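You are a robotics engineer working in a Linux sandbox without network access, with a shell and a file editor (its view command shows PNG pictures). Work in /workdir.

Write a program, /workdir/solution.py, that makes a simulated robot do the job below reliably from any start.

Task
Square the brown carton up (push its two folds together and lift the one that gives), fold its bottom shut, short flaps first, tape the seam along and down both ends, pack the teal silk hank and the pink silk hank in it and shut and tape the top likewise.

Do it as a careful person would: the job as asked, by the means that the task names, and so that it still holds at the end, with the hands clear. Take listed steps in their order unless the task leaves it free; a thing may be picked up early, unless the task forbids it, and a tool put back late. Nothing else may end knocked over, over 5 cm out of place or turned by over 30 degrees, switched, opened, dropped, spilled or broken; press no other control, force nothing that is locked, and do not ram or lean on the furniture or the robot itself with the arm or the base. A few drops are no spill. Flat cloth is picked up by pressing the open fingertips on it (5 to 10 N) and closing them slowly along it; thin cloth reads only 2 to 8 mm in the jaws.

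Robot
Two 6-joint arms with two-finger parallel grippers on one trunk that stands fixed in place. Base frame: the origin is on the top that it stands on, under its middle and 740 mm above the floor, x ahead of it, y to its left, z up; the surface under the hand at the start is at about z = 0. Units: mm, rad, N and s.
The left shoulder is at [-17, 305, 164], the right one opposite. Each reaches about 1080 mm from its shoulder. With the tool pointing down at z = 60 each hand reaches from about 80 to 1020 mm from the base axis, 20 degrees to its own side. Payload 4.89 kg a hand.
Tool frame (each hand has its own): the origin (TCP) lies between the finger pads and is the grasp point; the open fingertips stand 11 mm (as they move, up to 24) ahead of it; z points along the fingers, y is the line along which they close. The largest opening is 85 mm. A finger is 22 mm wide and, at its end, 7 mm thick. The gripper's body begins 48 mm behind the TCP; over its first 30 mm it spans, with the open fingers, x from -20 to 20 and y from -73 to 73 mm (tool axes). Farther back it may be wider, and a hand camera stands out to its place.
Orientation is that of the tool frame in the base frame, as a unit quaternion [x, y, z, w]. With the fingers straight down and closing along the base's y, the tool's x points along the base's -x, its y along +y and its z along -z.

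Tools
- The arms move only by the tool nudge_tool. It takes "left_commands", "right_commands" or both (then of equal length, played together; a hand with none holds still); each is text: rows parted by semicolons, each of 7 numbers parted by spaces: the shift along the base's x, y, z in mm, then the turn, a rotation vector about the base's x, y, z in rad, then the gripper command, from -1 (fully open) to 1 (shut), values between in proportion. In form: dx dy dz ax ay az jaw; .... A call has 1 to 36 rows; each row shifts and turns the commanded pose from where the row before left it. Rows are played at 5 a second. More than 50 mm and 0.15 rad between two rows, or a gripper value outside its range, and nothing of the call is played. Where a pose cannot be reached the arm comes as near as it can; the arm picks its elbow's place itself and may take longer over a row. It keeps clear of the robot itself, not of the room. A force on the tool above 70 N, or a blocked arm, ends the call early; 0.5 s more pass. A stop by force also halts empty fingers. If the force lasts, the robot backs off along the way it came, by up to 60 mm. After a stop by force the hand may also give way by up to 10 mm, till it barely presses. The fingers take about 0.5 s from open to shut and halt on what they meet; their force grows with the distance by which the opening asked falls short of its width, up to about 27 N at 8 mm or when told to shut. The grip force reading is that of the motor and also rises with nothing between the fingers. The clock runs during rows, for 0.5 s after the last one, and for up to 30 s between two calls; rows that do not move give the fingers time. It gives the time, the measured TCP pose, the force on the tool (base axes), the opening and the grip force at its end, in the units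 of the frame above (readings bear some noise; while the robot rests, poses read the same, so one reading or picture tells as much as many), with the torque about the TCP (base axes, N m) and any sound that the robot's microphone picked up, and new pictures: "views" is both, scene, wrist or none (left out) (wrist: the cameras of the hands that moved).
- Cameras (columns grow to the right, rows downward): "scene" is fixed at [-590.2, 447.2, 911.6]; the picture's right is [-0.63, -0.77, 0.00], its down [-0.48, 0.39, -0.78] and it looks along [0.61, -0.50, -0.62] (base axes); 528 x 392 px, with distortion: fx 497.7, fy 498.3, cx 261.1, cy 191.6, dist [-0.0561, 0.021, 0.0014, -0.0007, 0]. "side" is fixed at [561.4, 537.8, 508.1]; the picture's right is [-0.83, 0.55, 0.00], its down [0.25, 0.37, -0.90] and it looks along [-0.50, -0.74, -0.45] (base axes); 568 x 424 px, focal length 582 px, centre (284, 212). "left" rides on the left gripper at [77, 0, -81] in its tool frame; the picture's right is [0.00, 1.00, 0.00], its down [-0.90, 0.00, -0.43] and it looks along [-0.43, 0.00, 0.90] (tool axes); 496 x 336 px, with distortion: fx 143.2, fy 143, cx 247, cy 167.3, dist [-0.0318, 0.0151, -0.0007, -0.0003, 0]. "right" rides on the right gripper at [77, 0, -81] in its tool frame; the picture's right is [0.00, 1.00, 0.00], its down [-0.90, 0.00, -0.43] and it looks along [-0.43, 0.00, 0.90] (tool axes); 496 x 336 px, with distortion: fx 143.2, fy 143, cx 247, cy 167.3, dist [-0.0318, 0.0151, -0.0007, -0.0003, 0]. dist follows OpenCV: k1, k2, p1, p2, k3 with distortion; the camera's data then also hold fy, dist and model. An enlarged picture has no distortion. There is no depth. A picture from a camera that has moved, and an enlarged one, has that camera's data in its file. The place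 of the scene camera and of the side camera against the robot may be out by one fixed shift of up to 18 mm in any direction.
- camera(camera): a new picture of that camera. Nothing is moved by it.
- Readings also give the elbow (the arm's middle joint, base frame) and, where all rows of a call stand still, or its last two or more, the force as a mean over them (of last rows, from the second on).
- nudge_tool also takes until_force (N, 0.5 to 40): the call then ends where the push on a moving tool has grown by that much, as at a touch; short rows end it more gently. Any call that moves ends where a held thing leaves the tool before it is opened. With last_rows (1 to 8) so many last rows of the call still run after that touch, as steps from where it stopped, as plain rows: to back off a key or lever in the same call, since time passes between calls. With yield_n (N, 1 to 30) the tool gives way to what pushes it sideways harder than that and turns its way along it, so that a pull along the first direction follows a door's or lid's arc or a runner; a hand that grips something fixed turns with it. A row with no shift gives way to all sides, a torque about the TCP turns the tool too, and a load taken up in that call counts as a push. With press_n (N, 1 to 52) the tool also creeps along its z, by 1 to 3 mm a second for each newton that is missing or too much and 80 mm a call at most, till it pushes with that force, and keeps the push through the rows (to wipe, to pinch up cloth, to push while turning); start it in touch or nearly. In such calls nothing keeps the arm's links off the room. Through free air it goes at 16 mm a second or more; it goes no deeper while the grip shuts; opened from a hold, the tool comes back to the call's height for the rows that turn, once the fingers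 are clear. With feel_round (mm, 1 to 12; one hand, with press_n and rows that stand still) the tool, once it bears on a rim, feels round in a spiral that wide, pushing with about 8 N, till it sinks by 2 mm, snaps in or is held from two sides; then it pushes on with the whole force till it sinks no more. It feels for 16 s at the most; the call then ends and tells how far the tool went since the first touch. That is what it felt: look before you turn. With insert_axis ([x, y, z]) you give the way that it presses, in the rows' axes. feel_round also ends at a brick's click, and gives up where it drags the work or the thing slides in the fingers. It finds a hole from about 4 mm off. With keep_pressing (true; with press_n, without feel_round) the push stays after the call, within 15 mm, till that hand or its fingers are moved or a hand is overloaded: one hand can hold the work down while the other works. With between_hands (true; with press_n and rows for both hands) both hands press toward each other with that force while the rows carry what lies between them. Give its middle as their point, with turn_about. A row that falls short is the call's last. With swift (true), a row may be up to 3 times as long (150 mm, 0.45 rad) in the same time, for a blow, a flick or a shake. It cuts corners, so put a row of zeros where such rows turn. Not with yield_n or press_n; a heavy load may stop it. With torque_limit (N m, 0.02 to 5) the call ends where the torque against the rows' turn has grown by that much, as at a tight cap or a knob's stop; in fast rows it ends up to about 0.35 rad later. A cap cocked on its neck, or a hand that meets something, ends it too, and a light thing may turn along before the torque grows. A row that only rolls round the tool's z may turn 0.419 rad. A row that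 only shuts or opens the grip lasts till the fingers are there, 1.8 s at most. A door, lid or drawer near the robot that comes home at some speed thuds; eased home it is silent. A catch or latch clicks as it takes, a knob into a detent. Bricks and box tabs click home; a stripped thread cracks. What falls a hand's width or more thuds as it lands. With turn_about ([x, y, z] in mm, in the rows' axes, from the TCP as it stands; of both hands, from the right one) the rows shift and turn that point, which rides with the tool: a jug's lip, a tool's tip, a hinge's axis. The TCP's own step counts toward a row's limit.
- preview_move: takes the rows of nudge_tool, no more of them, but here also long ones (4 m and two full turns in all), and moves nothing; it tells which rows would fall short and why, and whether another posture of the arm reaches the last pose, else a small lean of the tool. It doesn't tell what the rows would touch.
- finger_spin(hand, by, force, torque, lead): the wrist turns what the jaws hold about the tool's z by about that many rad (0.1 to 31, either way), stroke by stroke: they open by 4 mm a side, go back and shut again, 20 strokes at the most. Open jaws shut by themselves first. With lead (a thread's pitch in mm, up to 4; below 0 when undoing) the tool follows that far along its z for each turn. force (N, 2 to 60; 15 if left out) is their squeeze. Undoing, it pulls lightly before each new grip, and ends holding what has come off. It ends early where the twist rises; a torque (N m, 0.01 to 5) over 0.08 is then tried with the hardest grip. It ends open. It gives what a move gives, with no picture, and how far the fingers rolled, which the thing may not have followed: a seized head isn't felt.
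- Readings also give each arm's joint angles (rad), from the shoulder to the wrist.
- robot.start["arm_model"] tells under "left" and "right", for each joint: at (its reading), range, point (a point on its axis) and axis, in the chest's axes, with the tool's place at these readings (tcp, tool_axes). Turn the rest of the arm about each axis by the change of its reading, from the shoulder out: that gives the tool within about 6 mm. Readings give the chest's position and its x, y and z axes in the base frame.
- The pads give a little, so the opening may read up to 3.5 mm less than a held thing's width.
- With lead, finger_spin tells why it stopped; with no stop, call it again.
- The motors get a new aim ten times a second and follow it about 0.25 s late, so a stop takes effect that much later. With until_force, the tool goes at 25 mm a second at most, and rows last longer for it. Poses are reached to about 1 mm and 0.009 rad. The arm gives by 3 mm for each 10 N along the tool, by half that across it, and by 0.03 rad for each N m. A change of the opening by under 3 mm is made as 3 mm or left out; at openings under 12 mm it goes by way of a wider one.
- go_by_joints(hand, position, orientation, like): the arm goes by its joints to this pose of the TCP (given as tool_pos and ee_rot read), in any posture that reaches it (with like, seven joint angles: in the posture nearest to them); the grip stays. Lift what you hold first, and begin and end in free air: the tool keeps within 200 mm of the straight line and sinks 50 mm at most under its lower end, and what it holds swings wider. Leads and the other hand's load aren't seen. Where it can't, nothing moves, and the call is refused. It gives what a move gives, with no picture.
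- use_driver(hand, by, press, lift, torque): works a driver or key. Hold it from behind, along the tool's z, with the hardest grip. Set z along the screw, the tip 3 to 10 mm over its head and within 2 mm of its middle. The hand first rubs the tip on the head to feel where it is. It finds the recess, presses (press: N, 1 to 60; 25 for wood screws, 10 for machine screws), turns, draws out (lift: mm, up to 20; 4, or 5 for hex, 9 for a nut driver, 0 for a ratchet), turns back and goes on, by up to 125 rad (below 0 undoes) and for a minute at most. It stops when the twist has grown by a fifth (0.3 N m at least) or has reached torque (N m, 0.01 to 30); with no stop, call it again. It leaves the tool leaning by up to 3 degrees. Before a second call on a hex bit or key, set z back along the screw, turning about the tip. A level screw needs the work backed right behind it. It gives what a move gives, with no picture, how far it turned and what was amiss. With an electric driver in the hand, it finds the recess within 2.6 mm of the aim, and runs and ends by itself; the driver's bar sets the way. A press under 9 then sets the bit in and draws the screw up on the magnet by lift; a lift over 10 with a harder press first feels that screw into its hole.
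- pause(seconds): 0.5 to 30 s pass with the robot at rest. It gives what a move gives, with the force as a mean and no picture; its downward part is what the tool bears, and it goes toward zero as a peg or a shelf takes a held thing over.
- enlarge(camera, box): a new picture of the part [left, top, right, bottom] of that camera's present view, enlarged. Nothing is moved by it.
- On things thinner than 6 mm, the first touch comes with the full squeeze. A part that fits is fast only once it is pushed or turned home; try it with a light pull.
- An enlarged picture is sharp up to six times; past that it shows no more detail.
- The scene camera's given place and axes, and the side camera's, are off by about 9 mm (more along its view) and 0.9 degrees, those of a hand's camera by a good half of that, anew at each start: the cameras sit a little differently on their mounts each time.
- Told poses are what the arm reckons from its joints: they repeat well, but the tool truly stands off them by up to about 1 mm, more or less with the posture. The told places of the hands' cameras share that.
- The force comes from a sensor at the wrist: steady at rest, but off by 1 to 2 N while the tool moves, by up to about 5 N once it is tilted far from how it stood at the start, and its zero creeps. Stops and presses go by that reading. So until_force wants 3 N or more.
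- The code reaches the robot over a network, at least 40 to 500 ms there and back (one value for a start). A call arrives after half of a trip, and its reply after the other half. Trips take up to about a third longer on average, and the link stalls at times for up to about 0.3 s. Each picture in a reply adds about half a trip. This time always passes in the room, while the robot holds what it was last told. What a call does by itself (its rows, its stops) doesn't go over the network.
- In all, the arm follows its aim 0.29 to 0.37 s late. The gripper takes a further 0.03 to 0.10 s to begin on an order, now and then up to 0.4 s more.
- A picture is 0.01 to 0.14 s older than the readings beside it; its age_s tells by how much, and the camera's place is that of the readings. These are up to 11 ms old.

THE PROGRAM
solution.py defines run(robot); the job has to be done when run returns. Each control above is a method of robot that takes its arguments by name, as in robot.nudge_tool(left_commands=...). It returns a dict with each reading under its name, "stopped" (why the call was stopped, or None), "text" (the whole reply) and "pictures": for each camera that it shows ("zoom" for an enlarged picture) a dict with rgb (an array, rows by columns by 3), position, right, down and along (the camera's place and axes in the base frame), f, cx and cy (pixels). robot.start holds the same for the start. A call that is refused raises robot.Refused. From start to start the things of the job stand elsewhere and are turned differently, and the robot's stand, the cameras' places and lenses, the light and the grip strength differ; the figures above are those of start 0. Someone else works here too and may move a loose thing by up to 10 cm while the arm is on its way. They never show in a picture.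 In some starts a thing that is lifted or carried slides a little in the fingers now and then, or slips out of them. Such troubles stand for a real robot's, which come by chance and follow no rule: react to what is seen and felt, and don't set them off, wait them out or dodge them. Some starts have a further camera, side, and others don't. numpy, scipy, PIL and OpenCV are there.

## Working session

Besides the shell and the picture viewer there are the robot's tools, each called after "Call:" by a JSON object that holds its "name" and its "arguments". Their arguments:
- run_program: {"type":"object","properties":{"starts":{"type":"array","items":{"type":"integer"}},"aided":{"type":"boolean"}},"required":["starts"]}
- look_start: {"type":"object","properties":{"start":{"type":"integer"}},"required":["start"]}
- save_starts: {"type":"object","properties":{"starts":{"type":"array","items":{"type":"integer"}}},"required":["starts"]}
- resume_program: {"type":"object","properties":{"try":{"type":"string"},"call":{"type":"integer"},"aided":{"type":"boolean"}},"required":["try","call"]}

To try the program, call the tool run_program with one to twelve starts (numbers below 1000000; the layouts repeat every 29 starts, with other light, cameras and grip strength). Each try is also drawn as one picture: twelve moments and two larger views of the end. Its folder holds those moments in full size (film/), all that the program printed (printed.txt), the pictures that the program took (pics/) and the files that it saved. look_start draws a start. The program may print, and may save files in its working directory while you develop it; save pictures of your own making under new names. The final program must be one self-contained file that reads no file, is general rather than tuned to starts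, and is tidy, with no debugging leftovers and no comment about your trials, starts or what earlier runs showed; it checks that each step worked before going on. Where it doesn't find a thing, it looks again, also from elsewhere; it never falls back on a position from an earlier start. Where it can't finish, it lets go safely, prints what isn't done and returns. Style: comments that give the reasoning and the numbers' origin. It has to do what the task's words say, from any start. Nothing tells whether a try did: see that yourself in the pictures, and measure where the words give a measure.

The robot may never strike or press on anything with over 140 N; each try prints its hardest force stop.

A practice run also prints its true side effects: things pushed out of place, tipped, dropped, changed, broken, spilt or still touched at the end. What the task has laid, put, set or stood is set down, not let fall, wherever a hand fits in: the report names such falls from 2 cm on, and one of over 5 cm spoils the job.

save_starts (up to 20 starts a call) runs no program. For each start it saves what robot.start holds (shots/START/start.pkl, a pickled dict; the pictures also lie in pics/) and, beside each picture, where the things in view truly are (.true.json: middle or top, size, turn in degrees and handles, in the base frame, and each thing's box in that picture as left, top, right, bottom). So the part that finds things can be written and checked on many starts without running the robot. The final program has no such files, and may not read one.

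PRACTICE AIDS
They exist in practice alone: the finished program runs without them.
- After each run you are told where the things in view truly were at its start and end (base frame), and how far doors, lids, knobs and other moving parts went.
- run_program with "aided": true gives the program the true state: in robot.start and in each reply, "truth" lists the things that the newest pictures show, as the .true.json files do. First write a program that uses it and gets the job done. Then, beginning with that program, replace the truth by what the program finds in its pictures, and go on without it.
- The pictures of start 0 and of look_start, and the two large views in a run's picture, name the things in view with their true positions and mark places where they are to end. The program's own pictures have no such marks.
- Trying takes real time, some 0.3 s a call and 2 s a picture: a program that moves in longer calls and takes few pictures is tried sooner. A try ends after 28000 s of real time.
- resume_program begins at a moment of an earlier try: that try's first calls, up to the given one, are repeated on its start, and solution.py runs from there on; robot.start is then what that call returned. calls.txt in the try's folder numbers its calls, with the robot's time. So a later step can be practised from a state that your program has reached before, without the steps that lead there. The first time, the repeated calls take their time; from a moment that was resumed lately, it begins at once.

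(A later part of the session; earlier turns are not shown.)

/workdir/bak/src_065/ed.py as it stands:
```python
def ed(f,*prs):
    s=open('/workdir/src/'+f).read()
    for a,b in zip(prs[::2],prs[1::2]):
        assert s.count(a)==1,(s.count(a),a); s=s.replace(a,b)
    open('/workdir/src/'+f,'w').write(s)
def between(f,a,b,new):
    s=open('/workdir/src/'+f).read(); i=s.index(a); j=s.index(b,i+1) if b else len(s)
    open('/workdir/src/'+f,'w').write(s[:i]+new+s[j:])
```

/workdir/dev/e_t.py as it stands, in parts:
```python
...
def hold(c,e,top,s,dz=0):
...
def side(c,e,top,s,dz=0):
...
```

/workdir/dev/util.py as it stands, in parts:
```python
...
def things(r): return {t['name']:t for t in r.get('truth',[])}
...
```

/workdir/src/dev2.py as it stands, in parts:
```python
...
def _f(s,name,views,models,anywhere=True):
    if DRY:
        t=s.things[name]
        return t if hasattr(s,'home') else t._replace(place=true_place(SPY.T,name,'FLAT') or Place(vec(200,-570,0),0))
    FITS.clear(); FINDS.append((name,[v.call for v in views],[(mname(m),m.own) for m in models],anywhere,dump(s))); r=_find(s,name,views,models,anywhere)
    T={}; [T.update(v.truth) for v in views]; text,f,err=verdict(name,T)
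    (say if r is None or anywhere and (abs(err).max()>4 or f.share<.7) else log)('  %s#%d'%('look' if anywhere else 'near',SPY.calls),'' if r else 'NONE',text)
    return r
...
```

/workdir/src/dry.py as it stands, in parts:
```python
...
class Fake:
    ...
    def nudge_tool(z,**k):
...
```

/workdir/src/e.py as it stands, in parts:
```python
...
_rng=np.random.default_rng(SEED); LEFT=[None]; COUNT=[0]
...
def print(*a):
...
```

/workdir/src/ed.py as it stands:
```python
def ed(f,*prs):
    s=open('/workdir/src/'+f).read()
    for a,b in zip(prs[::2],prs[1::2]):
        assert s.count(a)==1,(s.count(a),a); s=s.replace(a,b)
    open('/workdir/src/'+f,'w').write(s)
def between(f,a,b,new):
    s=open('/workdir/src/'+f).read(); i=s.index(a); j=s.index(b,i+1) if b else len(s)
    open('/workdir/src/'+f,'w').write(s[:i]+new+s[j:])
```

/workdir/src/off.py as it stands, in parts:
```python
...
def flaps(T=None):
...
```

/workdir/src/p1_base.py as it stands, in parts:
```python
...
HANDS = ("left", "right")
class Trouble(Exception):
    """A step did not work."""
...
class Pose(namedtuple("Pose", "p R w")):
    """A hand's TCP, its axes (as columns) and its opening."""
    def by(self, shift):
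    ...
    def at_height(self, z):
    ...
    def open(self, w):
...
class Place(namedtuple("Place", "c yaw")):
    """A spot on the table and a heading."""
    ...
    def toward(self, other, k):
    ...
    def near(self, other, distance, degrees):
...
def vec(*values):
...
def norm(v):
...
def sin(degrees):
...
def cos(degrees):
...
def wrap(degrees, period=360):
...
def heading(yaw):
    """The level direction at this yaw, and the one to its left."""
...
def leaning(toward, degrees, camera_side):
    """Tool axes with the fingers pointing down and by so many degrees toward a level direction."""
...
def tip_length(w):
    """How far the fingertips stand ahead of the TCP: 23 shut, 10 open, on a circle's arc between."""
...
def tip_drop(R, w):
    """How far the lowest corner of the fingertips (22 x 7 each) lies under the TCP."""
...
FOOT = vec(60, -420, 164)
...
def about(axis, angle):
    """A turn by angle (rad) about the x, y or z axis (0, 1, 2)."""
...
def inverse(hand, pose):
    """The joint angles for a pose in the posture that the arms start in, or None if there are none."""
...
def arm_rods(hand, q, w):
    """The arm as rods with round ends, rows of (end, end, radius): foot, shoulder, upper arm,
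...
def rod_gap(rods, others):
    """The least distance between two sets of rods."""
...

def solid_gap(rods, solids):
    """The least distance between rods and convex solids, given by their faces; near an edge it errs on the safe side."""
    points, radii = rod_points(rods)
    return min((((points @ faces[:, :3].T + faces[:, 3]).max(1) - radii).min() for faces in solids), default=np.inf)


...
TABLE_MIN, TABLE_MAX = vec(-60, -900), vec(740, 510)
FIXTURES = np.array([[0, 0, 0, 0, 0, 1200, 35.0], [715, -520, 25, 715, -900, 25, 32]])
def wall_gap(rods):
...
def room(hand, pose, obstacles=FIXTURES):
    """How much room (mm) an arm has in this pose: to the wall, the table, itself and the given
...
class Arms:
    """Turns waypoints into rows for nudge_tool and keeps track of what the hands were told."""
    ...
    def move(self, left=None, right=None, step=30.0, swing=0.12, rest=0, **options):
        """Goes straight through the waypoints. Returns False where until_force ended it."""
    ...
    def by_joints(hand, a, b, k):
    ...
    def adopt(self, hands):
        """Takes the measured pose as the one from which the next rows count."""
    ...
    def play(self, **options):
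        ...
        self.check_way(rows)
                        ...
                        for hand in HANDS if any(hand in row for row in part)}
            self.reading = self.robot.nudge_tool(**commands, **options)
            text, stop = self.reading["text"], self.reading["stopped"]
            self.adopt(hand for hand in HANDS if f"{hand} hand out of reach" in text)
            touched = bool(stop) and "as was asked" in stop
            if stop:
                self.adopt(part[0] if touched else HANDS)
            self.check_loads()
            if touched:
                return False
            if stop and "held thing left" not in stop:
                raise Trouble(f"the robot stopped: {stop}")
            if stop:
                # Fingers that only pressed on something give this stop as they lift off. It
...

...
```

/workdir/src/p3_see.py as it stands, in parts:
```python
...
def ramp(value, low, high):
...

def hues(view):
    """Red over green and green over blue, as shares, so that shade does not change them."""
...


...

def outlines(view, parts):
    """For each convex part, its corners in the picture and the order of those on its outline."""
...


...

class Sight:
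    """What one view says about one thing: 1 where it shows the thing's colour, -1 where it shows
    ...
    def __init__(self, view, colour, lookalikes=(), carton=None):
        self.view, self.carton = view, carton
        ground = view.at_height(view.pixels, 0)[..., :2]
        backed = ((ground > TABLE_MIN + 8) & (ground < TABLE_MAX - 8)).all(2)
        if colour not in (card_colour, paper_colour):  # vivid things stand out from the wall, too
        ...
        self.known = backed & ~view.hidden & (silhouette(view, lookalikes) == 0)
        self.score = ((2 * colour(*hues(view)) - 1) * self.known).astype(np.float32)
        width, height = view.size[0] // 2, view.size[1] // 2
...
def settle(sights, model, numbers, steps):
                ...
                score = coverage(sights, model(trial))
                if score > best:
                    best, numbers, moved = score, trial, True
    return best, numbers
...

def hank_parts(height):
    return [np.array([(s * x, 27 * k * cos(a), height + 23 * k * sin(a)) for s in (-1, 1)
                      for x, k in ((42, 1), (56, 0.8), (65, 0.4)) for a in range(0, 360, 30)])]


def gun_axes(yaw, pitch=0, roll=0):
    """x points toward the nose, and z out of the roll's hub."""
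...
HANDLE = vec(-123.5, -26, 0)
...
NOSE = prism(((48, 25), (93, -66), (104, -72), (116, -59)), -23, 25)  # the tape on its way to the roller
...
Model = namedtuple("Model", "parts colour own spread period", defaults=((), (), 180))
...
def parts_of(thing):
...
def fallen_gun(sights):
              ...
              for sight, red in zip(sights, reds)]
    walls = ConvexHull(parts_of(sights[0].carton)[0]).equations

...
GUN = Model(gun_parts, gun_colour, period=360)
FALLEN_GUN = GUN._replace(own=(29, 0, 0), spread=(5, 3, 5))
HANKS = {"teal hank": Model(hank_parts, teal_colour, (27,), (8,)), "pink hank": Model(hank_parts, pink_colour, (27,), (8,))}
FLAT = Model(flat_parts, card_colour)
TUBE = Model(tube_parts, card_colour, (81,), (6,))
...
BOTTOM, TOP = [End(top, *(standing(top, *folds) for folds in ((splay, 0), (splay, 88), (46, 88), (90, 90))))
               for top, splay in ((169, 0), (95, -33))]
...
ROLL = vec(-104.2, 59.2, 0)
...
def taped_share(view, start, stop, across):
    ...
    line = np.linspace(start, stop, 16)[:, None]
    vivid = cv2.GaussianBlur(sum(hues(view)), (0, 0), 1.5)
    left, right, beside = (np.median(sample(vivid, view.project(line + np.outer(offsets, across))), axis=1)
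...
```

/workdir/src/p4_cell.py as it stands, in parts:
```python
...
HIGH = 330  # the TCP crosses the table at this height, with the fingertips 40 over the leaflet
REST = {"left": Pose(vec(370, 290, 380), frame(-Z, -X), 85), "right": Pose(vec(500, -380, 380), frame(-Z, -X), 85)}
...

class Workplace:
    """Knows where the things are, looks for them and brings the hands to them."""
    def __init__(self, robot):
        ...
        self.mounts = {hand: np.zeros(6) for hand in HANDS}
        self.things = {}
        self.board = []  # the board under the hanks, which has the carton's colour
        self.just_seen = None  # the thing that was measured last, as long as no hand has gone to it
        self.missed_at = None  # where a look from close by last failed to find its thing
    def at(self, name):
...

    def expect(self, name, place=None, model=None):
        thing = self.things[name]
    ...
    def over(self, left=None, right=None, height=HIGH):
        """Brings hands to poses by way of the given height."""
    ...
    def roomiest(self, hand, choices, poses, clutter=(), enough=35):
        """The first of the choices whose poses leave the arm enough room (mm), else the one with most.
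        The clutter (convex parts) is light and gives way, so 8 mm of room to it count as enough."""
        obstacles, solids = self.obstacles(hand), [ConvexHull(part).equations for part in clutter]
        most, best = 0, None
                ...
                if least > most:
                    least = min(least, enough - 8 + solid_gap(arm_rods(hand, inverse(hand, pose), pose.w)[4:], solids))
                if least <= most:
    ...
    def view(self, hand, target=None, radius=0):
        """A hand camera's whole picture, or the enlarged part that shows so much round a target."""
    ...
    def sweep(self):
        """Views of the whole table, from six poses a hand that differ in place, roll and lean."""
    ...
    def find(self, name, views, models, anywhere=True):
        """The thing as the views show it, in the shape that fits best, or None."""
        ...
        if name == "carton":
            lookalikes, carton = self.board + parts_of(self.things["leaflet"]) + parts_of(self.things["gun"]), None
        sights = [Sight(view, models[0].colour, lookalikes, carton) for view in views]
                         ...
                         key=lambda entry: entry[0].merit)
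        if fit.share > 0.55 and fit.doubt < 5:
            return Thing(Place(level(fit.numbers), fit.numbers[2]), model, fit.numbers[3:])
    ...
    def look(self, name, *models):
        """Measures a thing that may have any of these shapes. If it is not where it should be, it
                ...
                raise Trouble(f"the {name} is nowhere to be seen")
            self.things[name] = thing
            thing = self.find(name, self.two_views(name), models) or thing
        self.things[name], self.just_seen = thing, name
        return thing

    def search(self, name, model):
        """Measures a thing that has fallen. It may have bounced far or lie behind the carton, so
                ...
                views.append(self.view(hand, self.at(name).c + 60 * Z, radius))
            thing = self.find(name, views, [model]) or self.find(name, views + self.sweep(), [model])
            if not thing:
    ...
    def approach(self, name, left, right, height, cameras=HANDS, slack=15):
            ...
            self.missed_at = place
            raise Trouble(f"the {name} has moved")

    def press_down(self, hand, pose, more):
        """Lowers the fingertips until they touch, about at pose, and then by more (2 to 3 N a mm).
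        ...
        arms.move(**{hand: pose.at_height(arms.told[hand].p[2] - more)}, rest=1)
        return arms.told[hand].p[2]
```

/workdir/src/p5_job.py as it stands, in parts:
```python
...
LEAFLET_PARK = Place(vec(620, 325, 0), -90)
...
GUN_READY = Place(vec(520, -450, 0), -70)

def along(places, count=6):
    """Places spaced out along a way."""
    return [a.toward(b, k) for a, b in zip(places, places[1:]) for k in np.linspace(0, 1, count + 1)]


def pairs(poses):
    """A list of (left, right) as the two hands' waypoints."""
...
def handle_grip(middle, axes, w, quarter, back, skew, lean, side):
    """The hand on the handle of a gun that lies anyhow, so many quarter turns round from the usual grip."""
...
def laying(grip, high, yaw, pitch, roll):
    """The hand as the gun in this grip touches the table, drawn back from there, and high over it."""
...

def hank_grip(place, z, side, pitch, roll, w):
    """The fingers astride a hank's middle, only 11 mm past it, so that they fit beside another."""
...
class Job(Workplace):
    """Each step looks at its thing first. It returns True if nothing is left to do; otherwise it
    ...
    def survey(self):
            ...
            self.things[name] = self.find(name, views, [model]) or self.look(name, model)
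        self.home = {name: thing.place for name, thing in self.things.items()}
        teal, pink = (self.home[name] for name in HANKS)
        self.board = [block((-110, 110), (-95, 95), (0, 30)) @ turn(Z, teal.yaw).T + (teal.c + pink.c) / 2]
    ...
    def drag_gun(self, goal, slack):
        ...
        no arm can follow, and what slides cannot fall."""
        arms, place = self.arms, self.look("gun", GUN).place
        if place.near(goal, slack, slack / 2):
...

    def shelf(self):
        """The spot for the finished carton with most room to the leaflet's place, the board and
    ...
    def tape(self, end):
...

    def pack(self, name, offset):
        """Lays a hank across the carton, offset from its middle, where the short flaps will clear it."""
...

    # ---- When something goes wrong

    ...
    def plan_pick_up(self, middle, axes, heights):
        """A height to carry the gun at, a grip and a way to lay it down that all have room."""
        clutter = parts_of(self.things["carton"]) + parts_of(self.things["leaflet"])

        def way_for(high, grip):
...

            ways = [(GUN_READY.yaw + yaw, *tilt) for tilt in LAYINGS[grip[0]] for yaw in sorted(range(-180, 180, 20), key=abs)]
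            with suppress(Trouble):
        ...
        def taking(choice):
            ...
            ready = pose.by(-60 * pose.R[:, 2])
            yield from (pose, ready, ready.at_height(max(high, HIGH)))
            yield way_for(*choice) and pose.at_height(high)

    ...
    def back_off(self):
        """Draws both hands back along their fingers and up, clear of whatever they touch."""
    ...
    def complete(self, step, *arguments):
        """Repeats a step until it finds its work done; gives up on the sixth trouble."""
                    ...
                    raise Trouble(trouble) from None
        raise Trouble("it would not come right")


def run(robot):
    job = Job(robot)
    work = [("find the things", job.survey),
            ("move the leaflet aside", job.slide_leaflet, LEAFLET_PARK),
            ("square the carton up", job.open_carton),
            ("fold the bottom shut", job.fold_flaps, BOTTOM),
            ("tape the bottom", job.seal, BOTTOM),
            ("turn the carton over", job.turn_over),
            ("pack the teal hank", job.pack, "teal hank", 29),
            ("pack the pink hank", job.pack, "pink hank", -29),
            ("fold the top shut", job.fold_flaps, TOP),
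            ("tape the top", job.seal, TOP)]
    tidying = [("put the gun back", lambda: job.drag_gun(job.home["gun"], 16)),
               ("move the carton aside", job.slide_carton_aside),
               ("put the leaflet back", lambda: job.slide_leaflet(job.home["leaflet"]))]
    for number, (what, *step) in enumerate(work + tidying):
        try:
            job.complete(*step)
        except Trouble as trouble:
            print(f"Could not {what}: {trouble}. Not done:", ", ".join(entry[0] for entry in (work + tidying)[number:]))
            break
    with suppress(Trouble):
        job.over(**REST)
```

View /tmp/m.png

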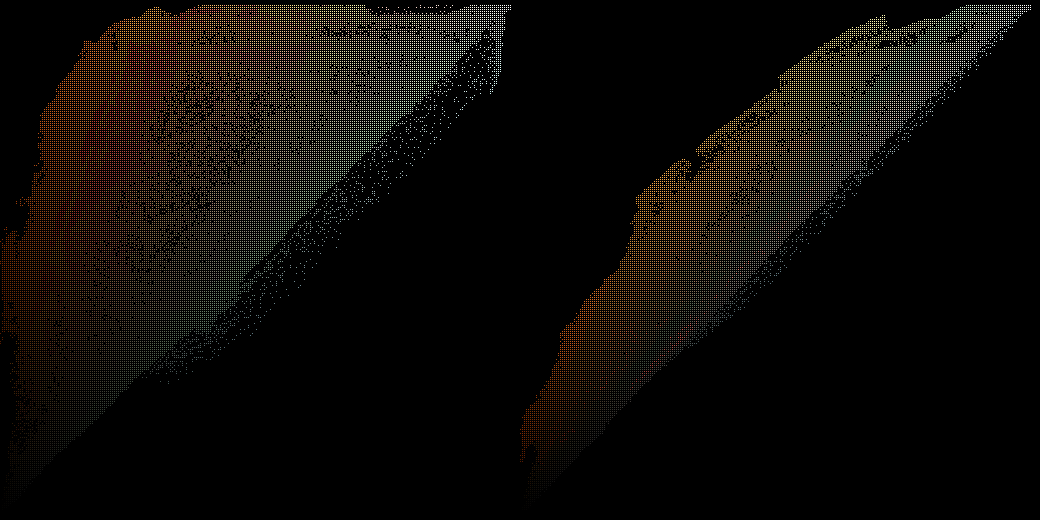

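```bash
cd /workdir/src; python3 - <<'E'
from ed import *
between('p3_see.py','def hues(view):','def outlines(view, parts):','''Hues = namedtuple("Hues", "red yellow glare")


def hues(view):
    """Red over green and green over blue, as shares, so that shade does not change them; and where
    red is clipped, which happens between 225 and 255, as the exposure has it."""
    r, g, b = np.moveaxis(cv2.GaussianBlur(view.rgb.astype(np.float32), (0, 0), 0.7), 2, 0)
    white = max(np.percentile(np.maximum(r, g), 97), 225)
    return Hues((r - g) / (r + g + 10), (g - b) / (g + b + 10), ramp(r / white, 0.88, 0.95))


# Each of these gives 1 for a thing's colour and 0 for others. Red over green is about -0.17 for
# the table, 0.02 for paper, 0.13 for card, 0.5 for the gun's red and the pink hank and -0.7 for
# the teal one; green over blue is 0.1 for the table, 0.2 for card and 0.5 for the tape.
def card_colour(hue):
    return ramp(hue.red, -0.04, 0.06)


def paper_colour(hue):
    return ramp(hue.red, -0.09, -0.02)


def gun_colour(hue):
    vivid = np.maximum(ramp(hue.red, 0.2, 0.3), ramp(hue.yellow, 0.3, 0.4))
    lit = ramp(hue.red, -0.02, 0.1) * (0.45 + 0.55 * vivid)  # with a sheen on it, tape is as pale as card
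    dazzled = hue.glare * ramp(hue.red + hue.yellow, 0.05, 0.12) * (0.8 + 0.2 * ramp(hue.red, 0.15, 0.2))
    return np.maximum(lit, dazzled) * ramp(hue.yellow, -0.15, -0.05)


def handle_colour(hue):
    return ramp(hue.red - hue.yellow, 0.05, 0.18) * ramp(hue.yellow, -0.06, 0)


def teal_colour(hue):
    return ramp(-hue.red, 0.2, 0.4) * ramp(-hue.yellow, -0.15, -0.08)


def pink_colour(hue):
    return ramp(hue.red, 0.1, 0.3) * ramp(-hue.yellow, -0.04, 0.1)


''')
ed('p3_see.py','colour(*hues(view))','colour(hues(view))',
'''    vivid = cv2.GaussianBlur(sum(hues(view)), (0, 0), 1.5)''','''    vivid = cv2.GaussianBlur(sum(hues(view)[:2]), (0, 0), 1.5)''',
'''        ground = view.at_height(view.pixels, 0)[..., :2]
        backed = ((ground > TABLE_MIN + 8) & (ground < TABLE_MAX - 8)).all(2)''','''        ground = view.at_height(view.pixels, 0)
        backed = on_table(ground)''',
'''                if score > best:
                    best, numbers, moved''','''                if score > best and on_table(trial):
                    best, numbers, moved''',
'''class Sight:''','''def on_table(points):
    return ((points[..., :2] > TABLE_MIN + 8) & (points[..., :2] < TABLE_MAX - 8)).all(-1)


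class Sight:''')
ed('p4_cell.py','if fit.share > 0.55 and fit.doubt < 5:','if fit.share > 0.55 and fit.doubt < 5 and on_table(fit.numbers):',
'''        self.things = {}
''','''        self.things = {}
        self.home = {}  # where each thing lay when a hand first went for it
''',
'''            raise Trouble(f"the {name} has moved")
''','''            raise Trouble(f"the {name} has moved")
        self.home.setdefault(name, place)
''')
ed('p5_job.py','''        self.home = {name: thing.place for name, thing in self.things.items()}
        teal, pink = (self.home[name] for name in HANKS)''','''        teal, pink = map(self.at, HANKS)''')
ed('dev2.py',"return t if hasattr(s,'home') else","return t if s.board else")
E
python3 sv.py '066*'; python3 - <<'E'
exec(open('/workdir/src/off.py').read())
mid,axes=vec(255,-105,34),gun_axes(2,-4,176); grip=(2,0,18,38,1); high=353
a=handle_grip(mid,axes,0,*grip); b=laying(grip,high,10,25,-60); hold=handle_grip(0*X,np.eye(3),0,*grip)
P=[a,a.at_height(150),a.at_height(250)]+[Arms.by_joints('right',a.at_height(high),b[2],k) for k in np.linspace(0,1,11)]+[b[0]]
for p in P:
    q=inverse('right',p); r=arm_rods('right',q,22); g=[p.p+p.R@hold.R.T@(v-hold.p) for v in(0*X,NOSE[-1],HANDLE-65*X)]
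    G=np.array([np.r_[g[0],g[0],58],np.r_[g[0],g[1],20],np.r_[g[0],g[2],15]])
    print(p.p.round(),p.R[:,2].round(1),'room %.0f self %.0f post %.0f gun-arm %.0f'%(room('right',p),rod_gap(r[5:],r[:3]),rod_gap(r[2:],FIXTURES),rod_gap(G,r[:5])),g[1].round(),'w1',r[6,:3].round())
print()
p=handle_grip(vec(397,-509,54),gun_axes(-6,-19,-95),50,0,0,18,0,1)
for p in(p,p.by(-60*p.R[:,2]),p.by(-60*p.R[:,2]).at_height(330)):
    q=inverse('right',p); r=arm_rods('right',q,50); print(p.p,p.R[:,2],p.R[:,0],q,room('right',p),rod_gap(r[5:],r[:3]),rod_gap(r[7:],r[4:5]),rod_gap(r[6:7],r[4:5]))
E
grep -A1 -E '^#43[123]' /workdir/runs/065_start2/log.txt | cut -c1-250
```

```text
start100 t[195, 33, -178] 0.84/0.82 d1.1 p[192, 119, 2] 0.86/0.82 d1.2 l[501, -258, -86] 0.89/0.88 d0.3 g[228, -546, 0] 0.97/0.93 d0.7 c[172, -207, -67] 0.97/0.90 d0.4
start101 t[125, 77, -86] 0.85/0.80 d1.1 p[210, 84, -86] 0.85/0.82 d1.1 l[480, -197, -90] 0.90/0.86 d0.3 g[186, -559, 1] 0.95/0.91 d0.7 c[114, -169, -90] 0.98/0.95 d0.5
start102 t[260, 171, -43] 0.84/0.76 d1.3 p[202, 107, -43] 0.85/0.76 d1.2 l[500, -250, -85] 0.83/0.82 d0.3 g[150, -591, -1] 0.94/0.88 d0.8 c[159, -164, -90] 0.97/0.92 d0.4
start103 t[247, 129, -75] 0.82/0.77 d1.3 p[165, 106, -75] 0.85/0.81 d1.2 l[454, -209, -96] 0.92/0.90 d0.2 g[251, -581, 12] 0.95/0.89 d0.7 c[134, -178, -93] 0.99/0.99 d0.4
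[159. -83.  26.] [ 0.7  0.2 -0.7] room 31 self 51 post 52 gun-arm 146 [371. -44.  13.] w1 [ -29. -237.  144.]
[159. -83. 150.] [ 0.7  0.2 -0.7] room 51 self 78 post 52 gun-arm 146 [371. -44. 138.] w1 [ -29. -237.  268.]
[159. -83. 250.] [ 0.7  0.2 -0.7] room 52 self 134 post 52 gun-arm 146 [371. -44. 238.] w1 [ -29. -237.  368.]
[159. -83. 353.] [ 0.7  0.2 -0.7] room 52 self 197 post 52 gun-arm 146 [371. -44. 341.] w1 [ -29. -237.  471.]
[ 196. -109.  292.] [ 0.5 -0.  -0.9] room 53 self 201 post 53 gun-arm 154 [ 390. -169.  221.] w1 [  22. -210.  473.]
[ 213. -146.  244.] [ 0.2 -0.2 -1. ] room 73 self 205 post 115 gun-arm 128 [ 324. -292.  129.] w1 [  82. -197.  474.]
[ 214. -179.  215.] [-0.1 -0.2 -1. ] room 79 self 180 post 170 gun-arm 61 [ 192. -353.   90.] w1 [ 145. -200.  475.]
[ 209. -198.  206.] [-0.4 -0.1 -0.9] room 79 self 139 post 206 gun-arm -21 [  58. -320.  111.] w1 [ 209. -220.  475.]
[ 211. -202.  216.] [-0.6  0.2 -0.8] room 77 self 102 post 201 gun-arm -11 [  -2. -206.  182.] w1 [ 268. -258.  474.]
[ 234. -200.  241.] [-0.7  0.5 -0.6] room 74 self 94 post 158 gun-arm 89 [ 59. -78. 273.] w1 [ 317. -313.  472.]
[ 281. -208.  274.] [-0.5  0.8 -0.4] room 72 self 128 post 143 gun-arm 113 [225. -12. 346.] w1 [ 351. -382.  468.]
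[ 346. -240.  308.] [-0.2  1.  -0.2] room 69 self 160 post 160 gun-arm 112 [429. -53. 375.] w1 [ 367. -461.  462.]
[ 413. -308.  336.] [0.2 1.  0. ] room 58 self 177 post 200 gun-arm 126 [ 591. -186.  353.] w1 [ 362. -545.  455.]
[ 463. -410.  353.] [0.6 0.8 0.1] room 27 self 184 post 253 gun-arm 167 [ 665. -357.  298.] w1 [ 333. -628.  446.]
[ 463. -410.  119.] [0.6 0.8 0.1] room 27 self 158 post 201 gun-arm 124 [ 665. -357.   64.] w1 [ 333. -628.  212.]

[ 298.8  -496.41   47.21] [-0.03 -0.98 -0.21] [ 0.94 -0.1   0.33] [ 0.1   0.47  2.72  2.65  2.89 -2.24] 17.62082586550153 50.21469188698177 20.316631445183617 43.01218862749556
[ 300.54 -437.81   59.97] [-0.03 -0.98 -0.21] [ 0.94 -0.1   0.33] [ 0.31  0.31  2.53  1.85  2.75 -1.78] 26.790048768193188 118.00563323372452 26.790048768193188 43.001208640855964
[ 300.54 -437.81  330.  ] [-0.03 -0.98 -0.21] [ 0.94 -0.1   0.33] [ 0.31 -0.31  2.15  0.85  2.75 -1.78] 26.79004876819316 192.05737300235302 26.79004876819316 43.006839135320945
#431 945.7 seal:1512/pick_gun_up:1662 r[ 2.2 -4.4  3.9] w52 
#432 946.7 seal:1512/pick_gun_up:1662 r[ 2.1 -4.7  4.1] w52  right hand out of reach, approached as far as the arm can: row 1 (row 1: the arm would meet the robot's body; 
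#433 947.9 seal:1512/pick_gun_up:1663 r[ 2.2 -5.   4.2] w52  right hand out of reach, approached as far as the arm can: row 1 (row 1: the arm would meet the robot's body; 
#434 949.5 back_off:1713 l[-0.6  0.5  0.2] w85 
```

```bash
cd /workdir/src; python3 - <<'E'
from ed import *
ed('p1_base.py','''            self.reading = self.robot.nudge_tool(**commands, **options)
            text, stop = self.reading["text"], self.reading["stopped"]
            self.adopt(hand for hand in HANDS if f"{hand} hand out of reach" in text)
''','''            try:
                self.reading = self.robot.nudge_tool(**commands, **options)
            except self.robot.Refused as refusal:
                raise Trouble(refusal) from None
            stop = self.reading["stopped"]
            short = {hand: norm(self.pose(hand).p - self.told[hand].p)
                     for hand in HANDS if f"{hand} hand out of reach" in self.reading["text"]}
            self.adopt(short)
''','''            if touched:
                return False
''','''            if touched:
                return False
            if not stop and max(short.values(), default=0) > 15:
                raise Trouble("an arm fell short of its aim")
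''','''def solid_gap(rods, solids):
    """The least distance between rods and convex solids, given by their faces; near an edge it errs on the safe side."""
''','''def faces_of(parts):
    return [ConvexHull(part).equations for part in parts]


def solid_gap(rods, solids):
    """The least distance between rods and convex solids, given by their faces; near an edge it errs on the safe side."""
''')
ed('p3_see.py','walls = ConvexHull(parts_of(sights[0].carton)[0]).equations','walls = faces_of(parts_of(sights[0].carton))[0]')
ed('p4_cell.py','[ConvexHull(part).equations for part in clutter]','faces_of(clutter)','''    def expect(self''','''    def clutter(self, *names):
        return [part for name in names for part in parts_of(self.things[name])]

    def expect(self''','self.board + parts_of(self.things["leaflet"]) + parts_of(self.things["gun"]), None','self.board + self.clutter("leaflet", "gun"), None')
ed('p5_job.py','''def hank_grip(''','''def gun_swings_free(pose, grip, solids):
    """Whether the gun, held in this grip, is clear of the wall, the post, the arm and the solids."""
    hold, q = handle_grip(0 * X, np.eye(3), 0, *grip), inverse("right", pose)
    roll, nose = (pose.p + pose.R @ hold.R.T @ (spot - hold.p) for spot in (0 * X, -ROLL))
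    rods = np.array([np.r_[roll, roll, 62], np.r_[roll, nose, 30]])
    return q is not None and min(wall_gap(rods), solid_gap(rods, solids),
                                 rod_gap(rods, np.vstack([FIXTURES, arm_rods("right", q, 0)[:5]]))) > 10


def hank_grip(''')
between('p5_job.py','''        clutter = parts_of(self.things["carton"]) + parts_of''','''            ways = [(GUN_READY''','''        clutter = self.clutter("carton", "leaflet", *HANKS)
        solids = faces_of(clutter)

        def way_for(high, grip):
            lifted = handle_grip(middle, axes, 0, *grip).at_height(high)

            def poses(way):
                yield from laying(grip, high, *way)
                for k in np.linspace(0.1, 0.9, 9):
                    pose = self.arms.by_joints("right", lifted, laying(grip, high, *way)[2], k)
                    yield gun_swings_free(pose, grip, solids) and pose

''')
ed('p5_job.py','''            yield from (pose, ready, ready.at_height(max(high, HIGH)))
''','''            yield pose.R[2, 2] < -0.5 and pose  # a flatter hand needs a wrist that is folded back on the arm
            yield from (ready, ready.at_height(max(high, HIGH)))
''')
between('p5_job.py','def run(robot):',None,'''def run(robot):
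    job = Job(robot)
    packed = job.attempt(("find the things", job.survey),
                         ("move the leaflet aside", job.slide_leaflet, LEAFLET_PARK),
                         ("square the carton up", job.open_carton),
                         ("fold the bottom shut", job.fold_flaps, BOTTOM),
                         ("tape the bottom", job.seal, BOTTOM),
                         ("turn the carton over", job.turn_over),
                         ("pack the teal hank", job.pack, "teal hank", 29),
                         ("pack the pink hank", job.pack, "pink hank", -29),
                         ("fold the top shut", job.fold_flaps, TOP),
                         ("tape the top", job.seal, TOP))
    if "gun" in job.home:
        job.attempt(("put the gun back", job.drag_gun, job.home["gun"], 16))
    if packed:
        job.attempt(("move the carton aside", job.slide_carton_aside),
                    ("put the leaflet back", job.slide_leaflet, job.home["leaflet"]))
    elif "leaflet" in job.home:
        print("Not done: put the leaflet back, as the unfinished carton is in its way.")
    with suppress(Trouble):
        job.over(**REST)
''')
ed('p5_job.py','''        raise Trouble("it would not come right")
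''','''        raise Trouble("it would not come right")

    def attempt(self, *steps):
        """Does the steps in their order, up to one that fails, and tells whether all are done."""
        for number, (what, *step) in enumerate(steps):
            try:
                self.complete(*step)
            except Trouble as trouble:
                print(f"Could not {what}: {trouble}. Not done:", ", ".join(entry[0] for entry in steps[number:]))
                return False
        return True
''')
E
cp plan.py e.py; ./mk; time python3 dry.py 2 2>&1 | grep -v '^ *$' | cut -c1-200; W=400 ./show 061_start4
```

```text
[224. 233. -67.  -4. 180.] 0s FAIL the right hand has no room to work high, grip, way = se
[248. 279. -23.  -4. 180.] 0s FAIL the right hand has no room to work high, grip, way = se
[219. 165. -84. -21. -90.] 0s FAIL the right hand has no room to work high, grip, way = se
[ 672. -424.   94.   -4.  180.] 0s FAIL the right hand has no room to work high, grip, way = se
[255. 283. -26.   0.   0.] 0s FAIL the right hand has no room to work high, grip, way = se
[182. 286. -92.  -4. 180.] 0s FAIL the right hand has no room to work high, grip, way = se
[267. 219.  88. -21. -90.] 0s FAIL the right hand has no room to work high, grip, way = se
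ok 113
== runs/061_start4
0#1 1#19 2#35
  near#86 NONE FLAT [428, -124, -72] err[-3.4, 1.0, -0.2] s0.31 d1.0 lw=2
  TROUBLE#86 Trouble('the carton has moved') [('open_carton', 1141), ('square', 1192)]
  look#108  TUBE [432, -129, -72, 81] err[-0.1, -0.0, -0.0] s0.69 d0.3 lw=80
  near#112 NONE TUBE [433, -126, -74, 85] err[0.7, 3.2, -1.5] s0.35 d0.8 lw=80 3#135 4#155
     vivid [0.33, 0.39, 0.39, 0.39, 0.38, 0.37]
     vivid [0.27, 0.25, 0.24, 0.24, 0.24, 0.26]
     vivid [0.21, 0.3, 0.34, 0.35, 0.36, 0.36]
     vivid [0.28, 0.26, 0.27, 0.25, 0.25, 0.25]
   taped [np.float64(1.0), np.float64(1.0), np.float64(1.0), np.float64(1.0)] 5#197 6#232
  look#236 NONE teal hank [234, 166, -64, 30] err[1.8, 1.1, -1.2] s0.35 d0.6 
  look#241 NONE teal hank [233, 166, -64, 31] err[1.0, 0.8, -1.1] s0.33 d0.5 
  look#263 NONE teal hank [231, 164, -60, 29] err[-0.7, -0.6, 2.9] s0.34 d0.6 
  near#266 NONE teal hank [231, 166, -64, 39] err[-1.1, 1.1, -1.2] s0.43 d0.8 
  TROUBLE#266 Trouble('the teal hank has moved') [('pack', 1430)]
  look#275 NONE teal hank [234, 166, -65, 30] err[1.6, 1.2, -1.6] s0.36 d0.6 
  look#280 NONE teal hank [233, 166, -64, 30] err[1.3, 1.1, -1.2] s0.34 d0.5 
  look#302 NONE teal hank [233, 165, -64, 30] err[1.1, 0.3, -1.3] s0.34 d0.7 
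  near#305 NONE teal hank [231, 167, -64, 38] err[-1.5, 1.8, -0.9] s0.42 d0.8 
  look#316 NONE teal hank [491, 40, 89, 32] err[0.7, 0.9, -0.7] s0.26 d0.7 
  look#319 NONE teal hank [488, 39, 91, 32] err[-2.4, 0.1, 1.2] s0.27 d0.5 
  look#337  teal hank [488, 36, 90, 32] err[-2.1, -2.6, 0.1] s0.55 d1.4 
  look#340 NONE teal hank [488, 39, 91, 33] err[-2.5, -0.3, 1.2] s0.29 d0.6  7#340
  look#347 NONE pink hank [158, 127, -64, 30] err[1.6, 0.6, -1.1] s0.41 d0.6 
  look#351 NONE pink hank [157, 127, -64, 29] err[0.8, 0.5, -0.7] s0.33 d0.5 
  look#373 NONE pink hank [157, 126, -63, 29] err[0.7, 0.3, -0.4] s0.32 d0.8 
  near#376 NONE pink hank [154, 127, -64, 39] err[-1.9, 1.4, -1.0] s0.51 d0.7 
  TROUBLE#376 Trouble('the pink hank has moved') [('pack', 1430)]
  look#385 NONE pink hank [158, 127, -64, 30] err[1.6, 0.6, -1.1] s0.40 d0.6 
  look#389 NONE pink hank [157, 127, -63, 29] err[0.7, 0.6, -0.4] s0.31 d0.5 
  look#411 NONE pink hank [158, 127, -64, 29] err[1.7, 0.6, -1.5] s0.39 d0.6 
  near#414 NONE pink hank [154, 127, -64, 38] err[-1.9, 1.4, -1.0] s0.50 d0.7 
  look#425 NONE pink hank [434, 40, 92, 32] err[-1.0, 0.8, 1.9] s0.31 d0.7 
  look#428 NONE pink hank [434, 40, 92, 33] err[-0.7, 1.2, 2.2] s0.27 d0.5 
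  look#446  pink hank [433, 36, 91, 35] err[-1.5, -3.3, 1.1] s0.59 d1.3 
  look#449 NONE pink hank [434, 40, 91, 33] err[-0.7, 0.7, 0.8] s0.29 d0.7  8#449 9#473
     vivid [0.34, 0.36, 0.35, 0.34, 0.34, 0.35]
     vivid [0.32, 0.3, 0.3, 0.29, 0.29, 0.27]
     vivid [0.22, 0.31, 0.34, 0.36, 0.37, 0.37]
     vivid [0.33, 0.3, 0.29, 0.27, 0.27, 0.25]
   taped [np.float64(1.0), np.float64(1.0), np.float64(1.0), np.float64(1.0)] 10#517 11#535 12#552
END 569 1040s 
08:26:33
real	1m6.259s
user	1m5.546s
sys	0m0.604s
```

```bash
cd /workdir/src; cat >> drop.py <<'E'
if WHAT=='hank':
    DROPW=70; _k0=Job.pack
    def _k(s,name,offset):
        if COUNT[0]<TIMES*(1+(name[0]=='p')): LEFT[0]=int(_rng.integers(*RANGE[COUNT[0]%len(RANGE)]))
        try: return _k0(s,name,offset)
        except Dropped:
            COUNT[0]+=1; say('--',COUNT[0],'#',SPY.calls)
            if CHEAT: s.over(**REST); return True
            raise
        finally: LEFT[0]=None
    Job.pack=_k
    def _complete(s,step,*a):
        bad=0
        for _ in range(60):
            try:
                if step(*a): return
            except (Trouble,s.robot.Refused) as t:
                s.back_off(); bad=0 if 'test' in str(t) else bad+1
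                if bad==4: raise Trouble(t)
E
(echo "STOP=8; SEED=3; WHAT='hank'; TIMES=1; CHEAT=True; RANGE=[(14,15),(12,13)]"; cat drop.py) > e.py; ./mk 061_start4 232
```

```text
(no output)
```

Call:
{"name": "resume_program", "arguments": {"try": "061_start4", "call": 232, "aided": true}}

```text
start 4: the program ran to its end; ended at 512 s after 27 calls; force stops 0; side effects: none; picture: runs/067_start4/film.png
truly, at the start (base frame, mm): brown carton middle [168.0, -131.0, 2.0], turned -111.0 degrees; teal silk hank middle [232.0, 165.0, 27.0], turned -63.0 degrees; brown carton inside top [131.0, -117.0, 79.0], turned -111.0 degrees; pink silk hank middle [156.0, 126.0, 27.0], turned -63.0 degrees; carton leaflet middle [503.0, -190.0, 133.0], turned -106.0 degrees; blue towel middle [290.0, 366.0, 26.0], its own corners [[234.0, 280.0, 9.0], [267.0, 335.0, 1.0], [325.0, 450.0, 1.0], [230.0, 330.0, 14.0]], 16% lying open; brown carton back top flap middle [192.0, -301.0, 11.0], turned to 0.0 degrees (shut 90.0, open 0.0); brown carton front top flap middle [246.0, -161.0, 2.0], turned to 0.0 degrees (shut 90.0, open 0.0); brown carton left top flap middle [255.0, -127.0, 8.0], turned to 0.0 degrees (shut 90.0, open 0.0)
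truly, at the end (base frame, mm): brown carton middle [462.0, -39.0, 47.0], turned 180.0 degrees; teal silk hank middle [439.0, 36.0, 26.0], turned -90.0 degrees; brown carton inside top [462.0, 38.0, 8.0], turned 180.0 degrees; pink silk hank middle [437.0, 37.0, 72.0], turned -91.0 degrees; brown carton back top flap middle [462.0, 135.0, 126.0], turned to -30.7 degrees (shut 90.0, open 0.0); red tape gun middle [497.0, -421.0, 29.0], turned -70.0 degrees; brown carton right top flap middle [350.0, 39.0, 127.0], turned to 0.0 degrees (shut 90.0, open 0.0); blue towel middle [290.0, 369.0, 22.0], its own corners [[233.0, 279.0, 9.0], [267.0, 335.0, 1.0], [324.0, 448.0, 1.0], [227.0, 344.0, 1.0]], 18% lying open; carton leaflet middle [623.0, 326.0, 133.0], turned -90.0 degrees; brown carton back wall middle [462.0, 115.0, 47.0], turned to 90.5 degrees (shut 90.0, open 0.0); brown carton front top flap middle [462.0, -60.0, 125.0], turned to -33.6 degrees (shut 90.0, open 0.0); brown carton left top flap middle [574.0, 38.0, 127.0], turned to 0.3 degrees (shut 90.0, open 0.0); brown carton right wall middle [350.0, 39.0, 47.0], turned to 89.5 degrees (shut 90.0, open 0.0); order board middle [194.0, 145.0, 3.0], turned -153.0 degrees; brown carton back bottom flap middle [462.0, 77.0, 2.0], turned to 90.1 degrees (shut 90.0, open 0.0)
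truly, parts that move: brown carton back top flap turns from 90 (shut) to 0 (open) degrees: 0 at the start, -64.3 to 1 on the way, -30.7 at the end; brown carton front top flap turns from 90 (shut) to 0 (open) degrees: 0 at the start, -69.3 to 0.9 on the way, -33.6 at the end; brown carton left top flap turns from 90 (shut) to 0 (open) degrees: 0 at the start, 0 to 0.3 on the way, 0.3 at the end; brown carton back wall turns from 90 (shut) to 0 (open) degrees: 178 at the start, 45 to 178 on the way, 90.5 at the end; brown carton left wall turns from 90 (shut) to 0 (open) degrees: 2 at the start, 2 to 135 on the way, 89.5 at the end; brown carton back bottom flap turns from 90 (shut) to 0 (open) degrees: 0 at the start, 0 to 90.3 on the way, 90.1 at the end; brown carton front bottom flap turns from 90 (shut) to 0 (open) degrees: 0 at the start, 0 to 90.3 on the way, 90.2 at the end; brown carton left bottom flap turns from 90 (shut) to 0 (open) degrees: 0 at the start, 0 to 160.2 on the way, 89.9 at the end
```

```bash
cd /workdir/src; ./show; cut -c1-160 ../runs/067_start4/log.txt | grep -A1 -B1 DROP
```

```text
== runs/067_start4
6#232
  DROP at [492.  37. 112.]
    >>#242 attempt:1769/pack:1657  ['heard: thud']
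-- 1 # 242
7#243
  DROP at [433.  37. 168.]
    >>#256 attempt:1769/pack:1657  ['heard: thud']
-- 2 # 256
END 258 512s btf=-31 Ftf=-34
08:33:18
#241 474.4 attempt:1769/pack:1652 l[-1.3  0.2 -0.2] w48 
  DROP at [492.  37. 112.]
#242 478.7 attempt:1769/pack:1657 l[-0.7 -0.4 -0.5] w70  heard: thud
--
#255 501.8 attempt:1769/pack:1652 l[-0.8 -0.3  0.4] w48 
  DROP at [433.  37. 168.]
#256 505.8 attempt:1769/pack:1657 l[-0.2 -0.6 -0.5] w70  heard: thud
```

View /workdir/runs/067_start4/film.png

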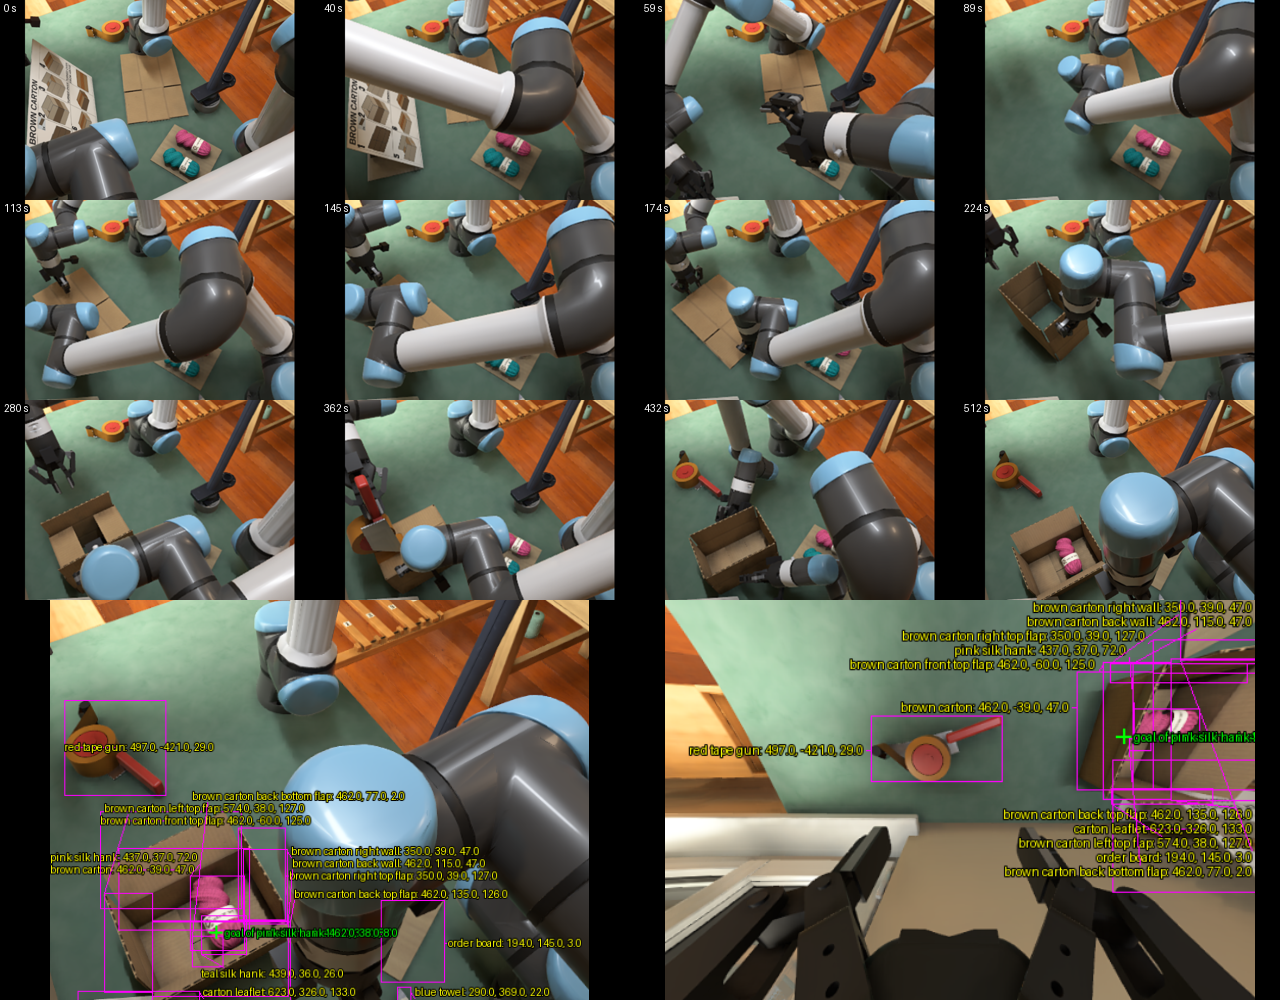

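```bash
cd /workdir/src; python3 - <<'E'
from ed import *
ed('p3_see.py','''def hank_parts(height):
    return [np.array([(s * x, 27 * k * cos(a), height + 23 * k * sin(a)) for s in (-1, 1)
                      for x, k in ((42, 1), (56, 0.8), (65, 0.4)) for a in range(0, 360, 30)])]
''','''HANK = np.array([(s * x, 27 * k * cos(a), 23 * k * sin(a))
                 for s in (-1, 1) for x, k in ((42, 1), (56, 0.8), (65, 0.4)) for a in range(0, 360, 30)])


def hank_parts(height, pitch):
    return [HANK @ about(1, np.radians(pitch)).T + height * Z]
''','''HANKS = {"teal hank": Model(hank_parts, teal_colour, (27,), (8,)), "pink hank": Model(hank_parts, pink_colour, (27,), (8,))}
''','''# A hank lies flat; once it has fallen it may also lie on the other one, lean on a wall or hang in the flaps.
HANKS = {name: [Model(hank_parts, colour, own, (10, 5)) for own in ((27, 0), (70, 0), (55, 35), (55, -35), (150, 0))]
         for name, colour in (("teal hank", teal_colour), ("pink hank", pink_colour))}
''')
ed('p4_cell.py','''        The clutter (convex parts) is light and gives way, so 8 mm of room to it count as enough."""''',
'''        The clutter (convex parts) is light and gives way: 8 mm to it are enough, and it may be brushed."""''',
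'''                    least = min(least, enough - 8 + solid_gap(arm_rods(hand, inverse(hand, pose), pose.w)[4:], solids))''',
'''                    gap = solid_gap(arm_rods(hand, inverse(hand, pose), pose.w)[4:], solids)
                    least = min(least, enough * (gap + 6) / 14)''',
'def search(self, name, model):','def search(self, name, *models):',
'thing = self.find(name, views, [model]) or self.find(name, views + self.sweep(), [model])','thing = self.find(name, views, models) or self.find(name, views + self.sweep(), models)',
'''            self.things[name] = thing
        return thing

    def approach''','''            self.things[name] = thing
        return thing

    def approach''',
'''        return arms.told[hand].p[2]
''','''        return arms.told[hand].p[2]

    def drag(self, name, hand, way, top, w, sides, clutter=()):
        """Slides a thing along a way with two fingertips on its top, the hand turned to one of the sides."""
        def fingers(spot, rise, side, lean):
            side = heading(spot.yaw + side)[0]
            R = leaning(side, lean, side)
            return Pose(spot.c - R @ vec(0, 0, tip_length(w)), R, w).at_height(top + rise + tip_drop(R, w))

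        style = self.roomiest(hand, [(side, lean) for lean in (0, 12, -12, 24, -24, 35, -35) for side in sides],
                              lambda style: [fingers(way[0], 150, *style)] + [fingers(spot, 0, *style) for spot in along(way)],
                              clutter)
        self.approach(name, **{**REST, hand: fingers(way[0], 60, *style)}, height=220, cameras=[hand])
        z = self.press_down(hand, fingers(way[0], 0, *style), 5)
        self.expect(name, way[-1])
        self.arms.move(**{hand: [fingers(spot, 0, *style).at_height(z) for spot in way[1:]]}, step=15, swing=0.08)
        self.arms.move(**{hand: fingers(way[-1], 120, *style)})
''','''class Workplace:''','''def along(places, count=6):
    """Places spaced out along a way."""
    return [a.toward(b, k) for a, b in zip(places, places[1:]) for k in np.linspace(0, 1, count + 1)]


class Workplace:''','''        self.board = []''','''        self.fallen = set()  # things that slipped out of a hand and have not been laid down since
        self.board = []''')
between('p5_job.py','def along(places','def pairs(','')
between('p5_job.py','''        arms, place = self.arms, self.look("gun", GUN).place''','''    def shelf(self):''','''        place = self.look("gun", GUN).place
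        if place.near(goal, slack, slack / 2):
            return True
        # It is turned on the half of the way that is farther from the arm's foot.
        fetching = norm(goal.c - FOOT) > norm(place.c - FOOT)
        halfway = Place((place.c + goal.c) / 2, place.yaw if fetching else goal.yaw)
        self.drag("gun", "right", [place, halfway, goal], 54, 70, range(0, 360, 15))
        return False

''')
between('p5_job.py','''    def pack(self, name, offset):''','''    # ---- When something goes wrong''','''    def pack(self):
        """Lays the hanks side by side across the carton's middle, where the short flaps will clear them."""
        if not self.open_top():
            return False
        box, astray = self.at("carton"), []
        for name, partner in sorted(permutations(HANKS), key=lambda names: names[0] not in self.fallen):
            place, _, (z, _) = (self.search if name in self.fallen else self.look)(name, *HANKS[name])
            taken = (self.at(partner).c - box.c) @ box.axes[0] if in_box(box, self.at(partner).c) else None
            side = -np.sign(taken) if taken else np.sign((place.c - box.c) @ box.axes[0]) if in_box(box, place.c) else 1
            offset = max(29, 58 + side * taken) if taken else 29
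            goal = Place(box.c + side * offset * box.axes[0], place.yaw + wrap(box.yaw + 90 - place.yaw, 180))
            if z > 48:  # it may hide the other one
                astray = [(name, goal)]
                break
        ...
        return False

''')
E
grep -n "def turn_over" -A22 p5_job.py | head -5
```

```text
336:    def turn_over(self):
337-        # With its bottom up and its bottom down the carton has the same outline; it is the
338-        # quarter turn between them that tells which it is.
339-        place, shape, own = self.look("carton", ON_END, *((UPRIGHT, TOP.open) if self.tipped else (BOTTOM.shut,)))
340-        self.tipped |= shape is ON_END
```

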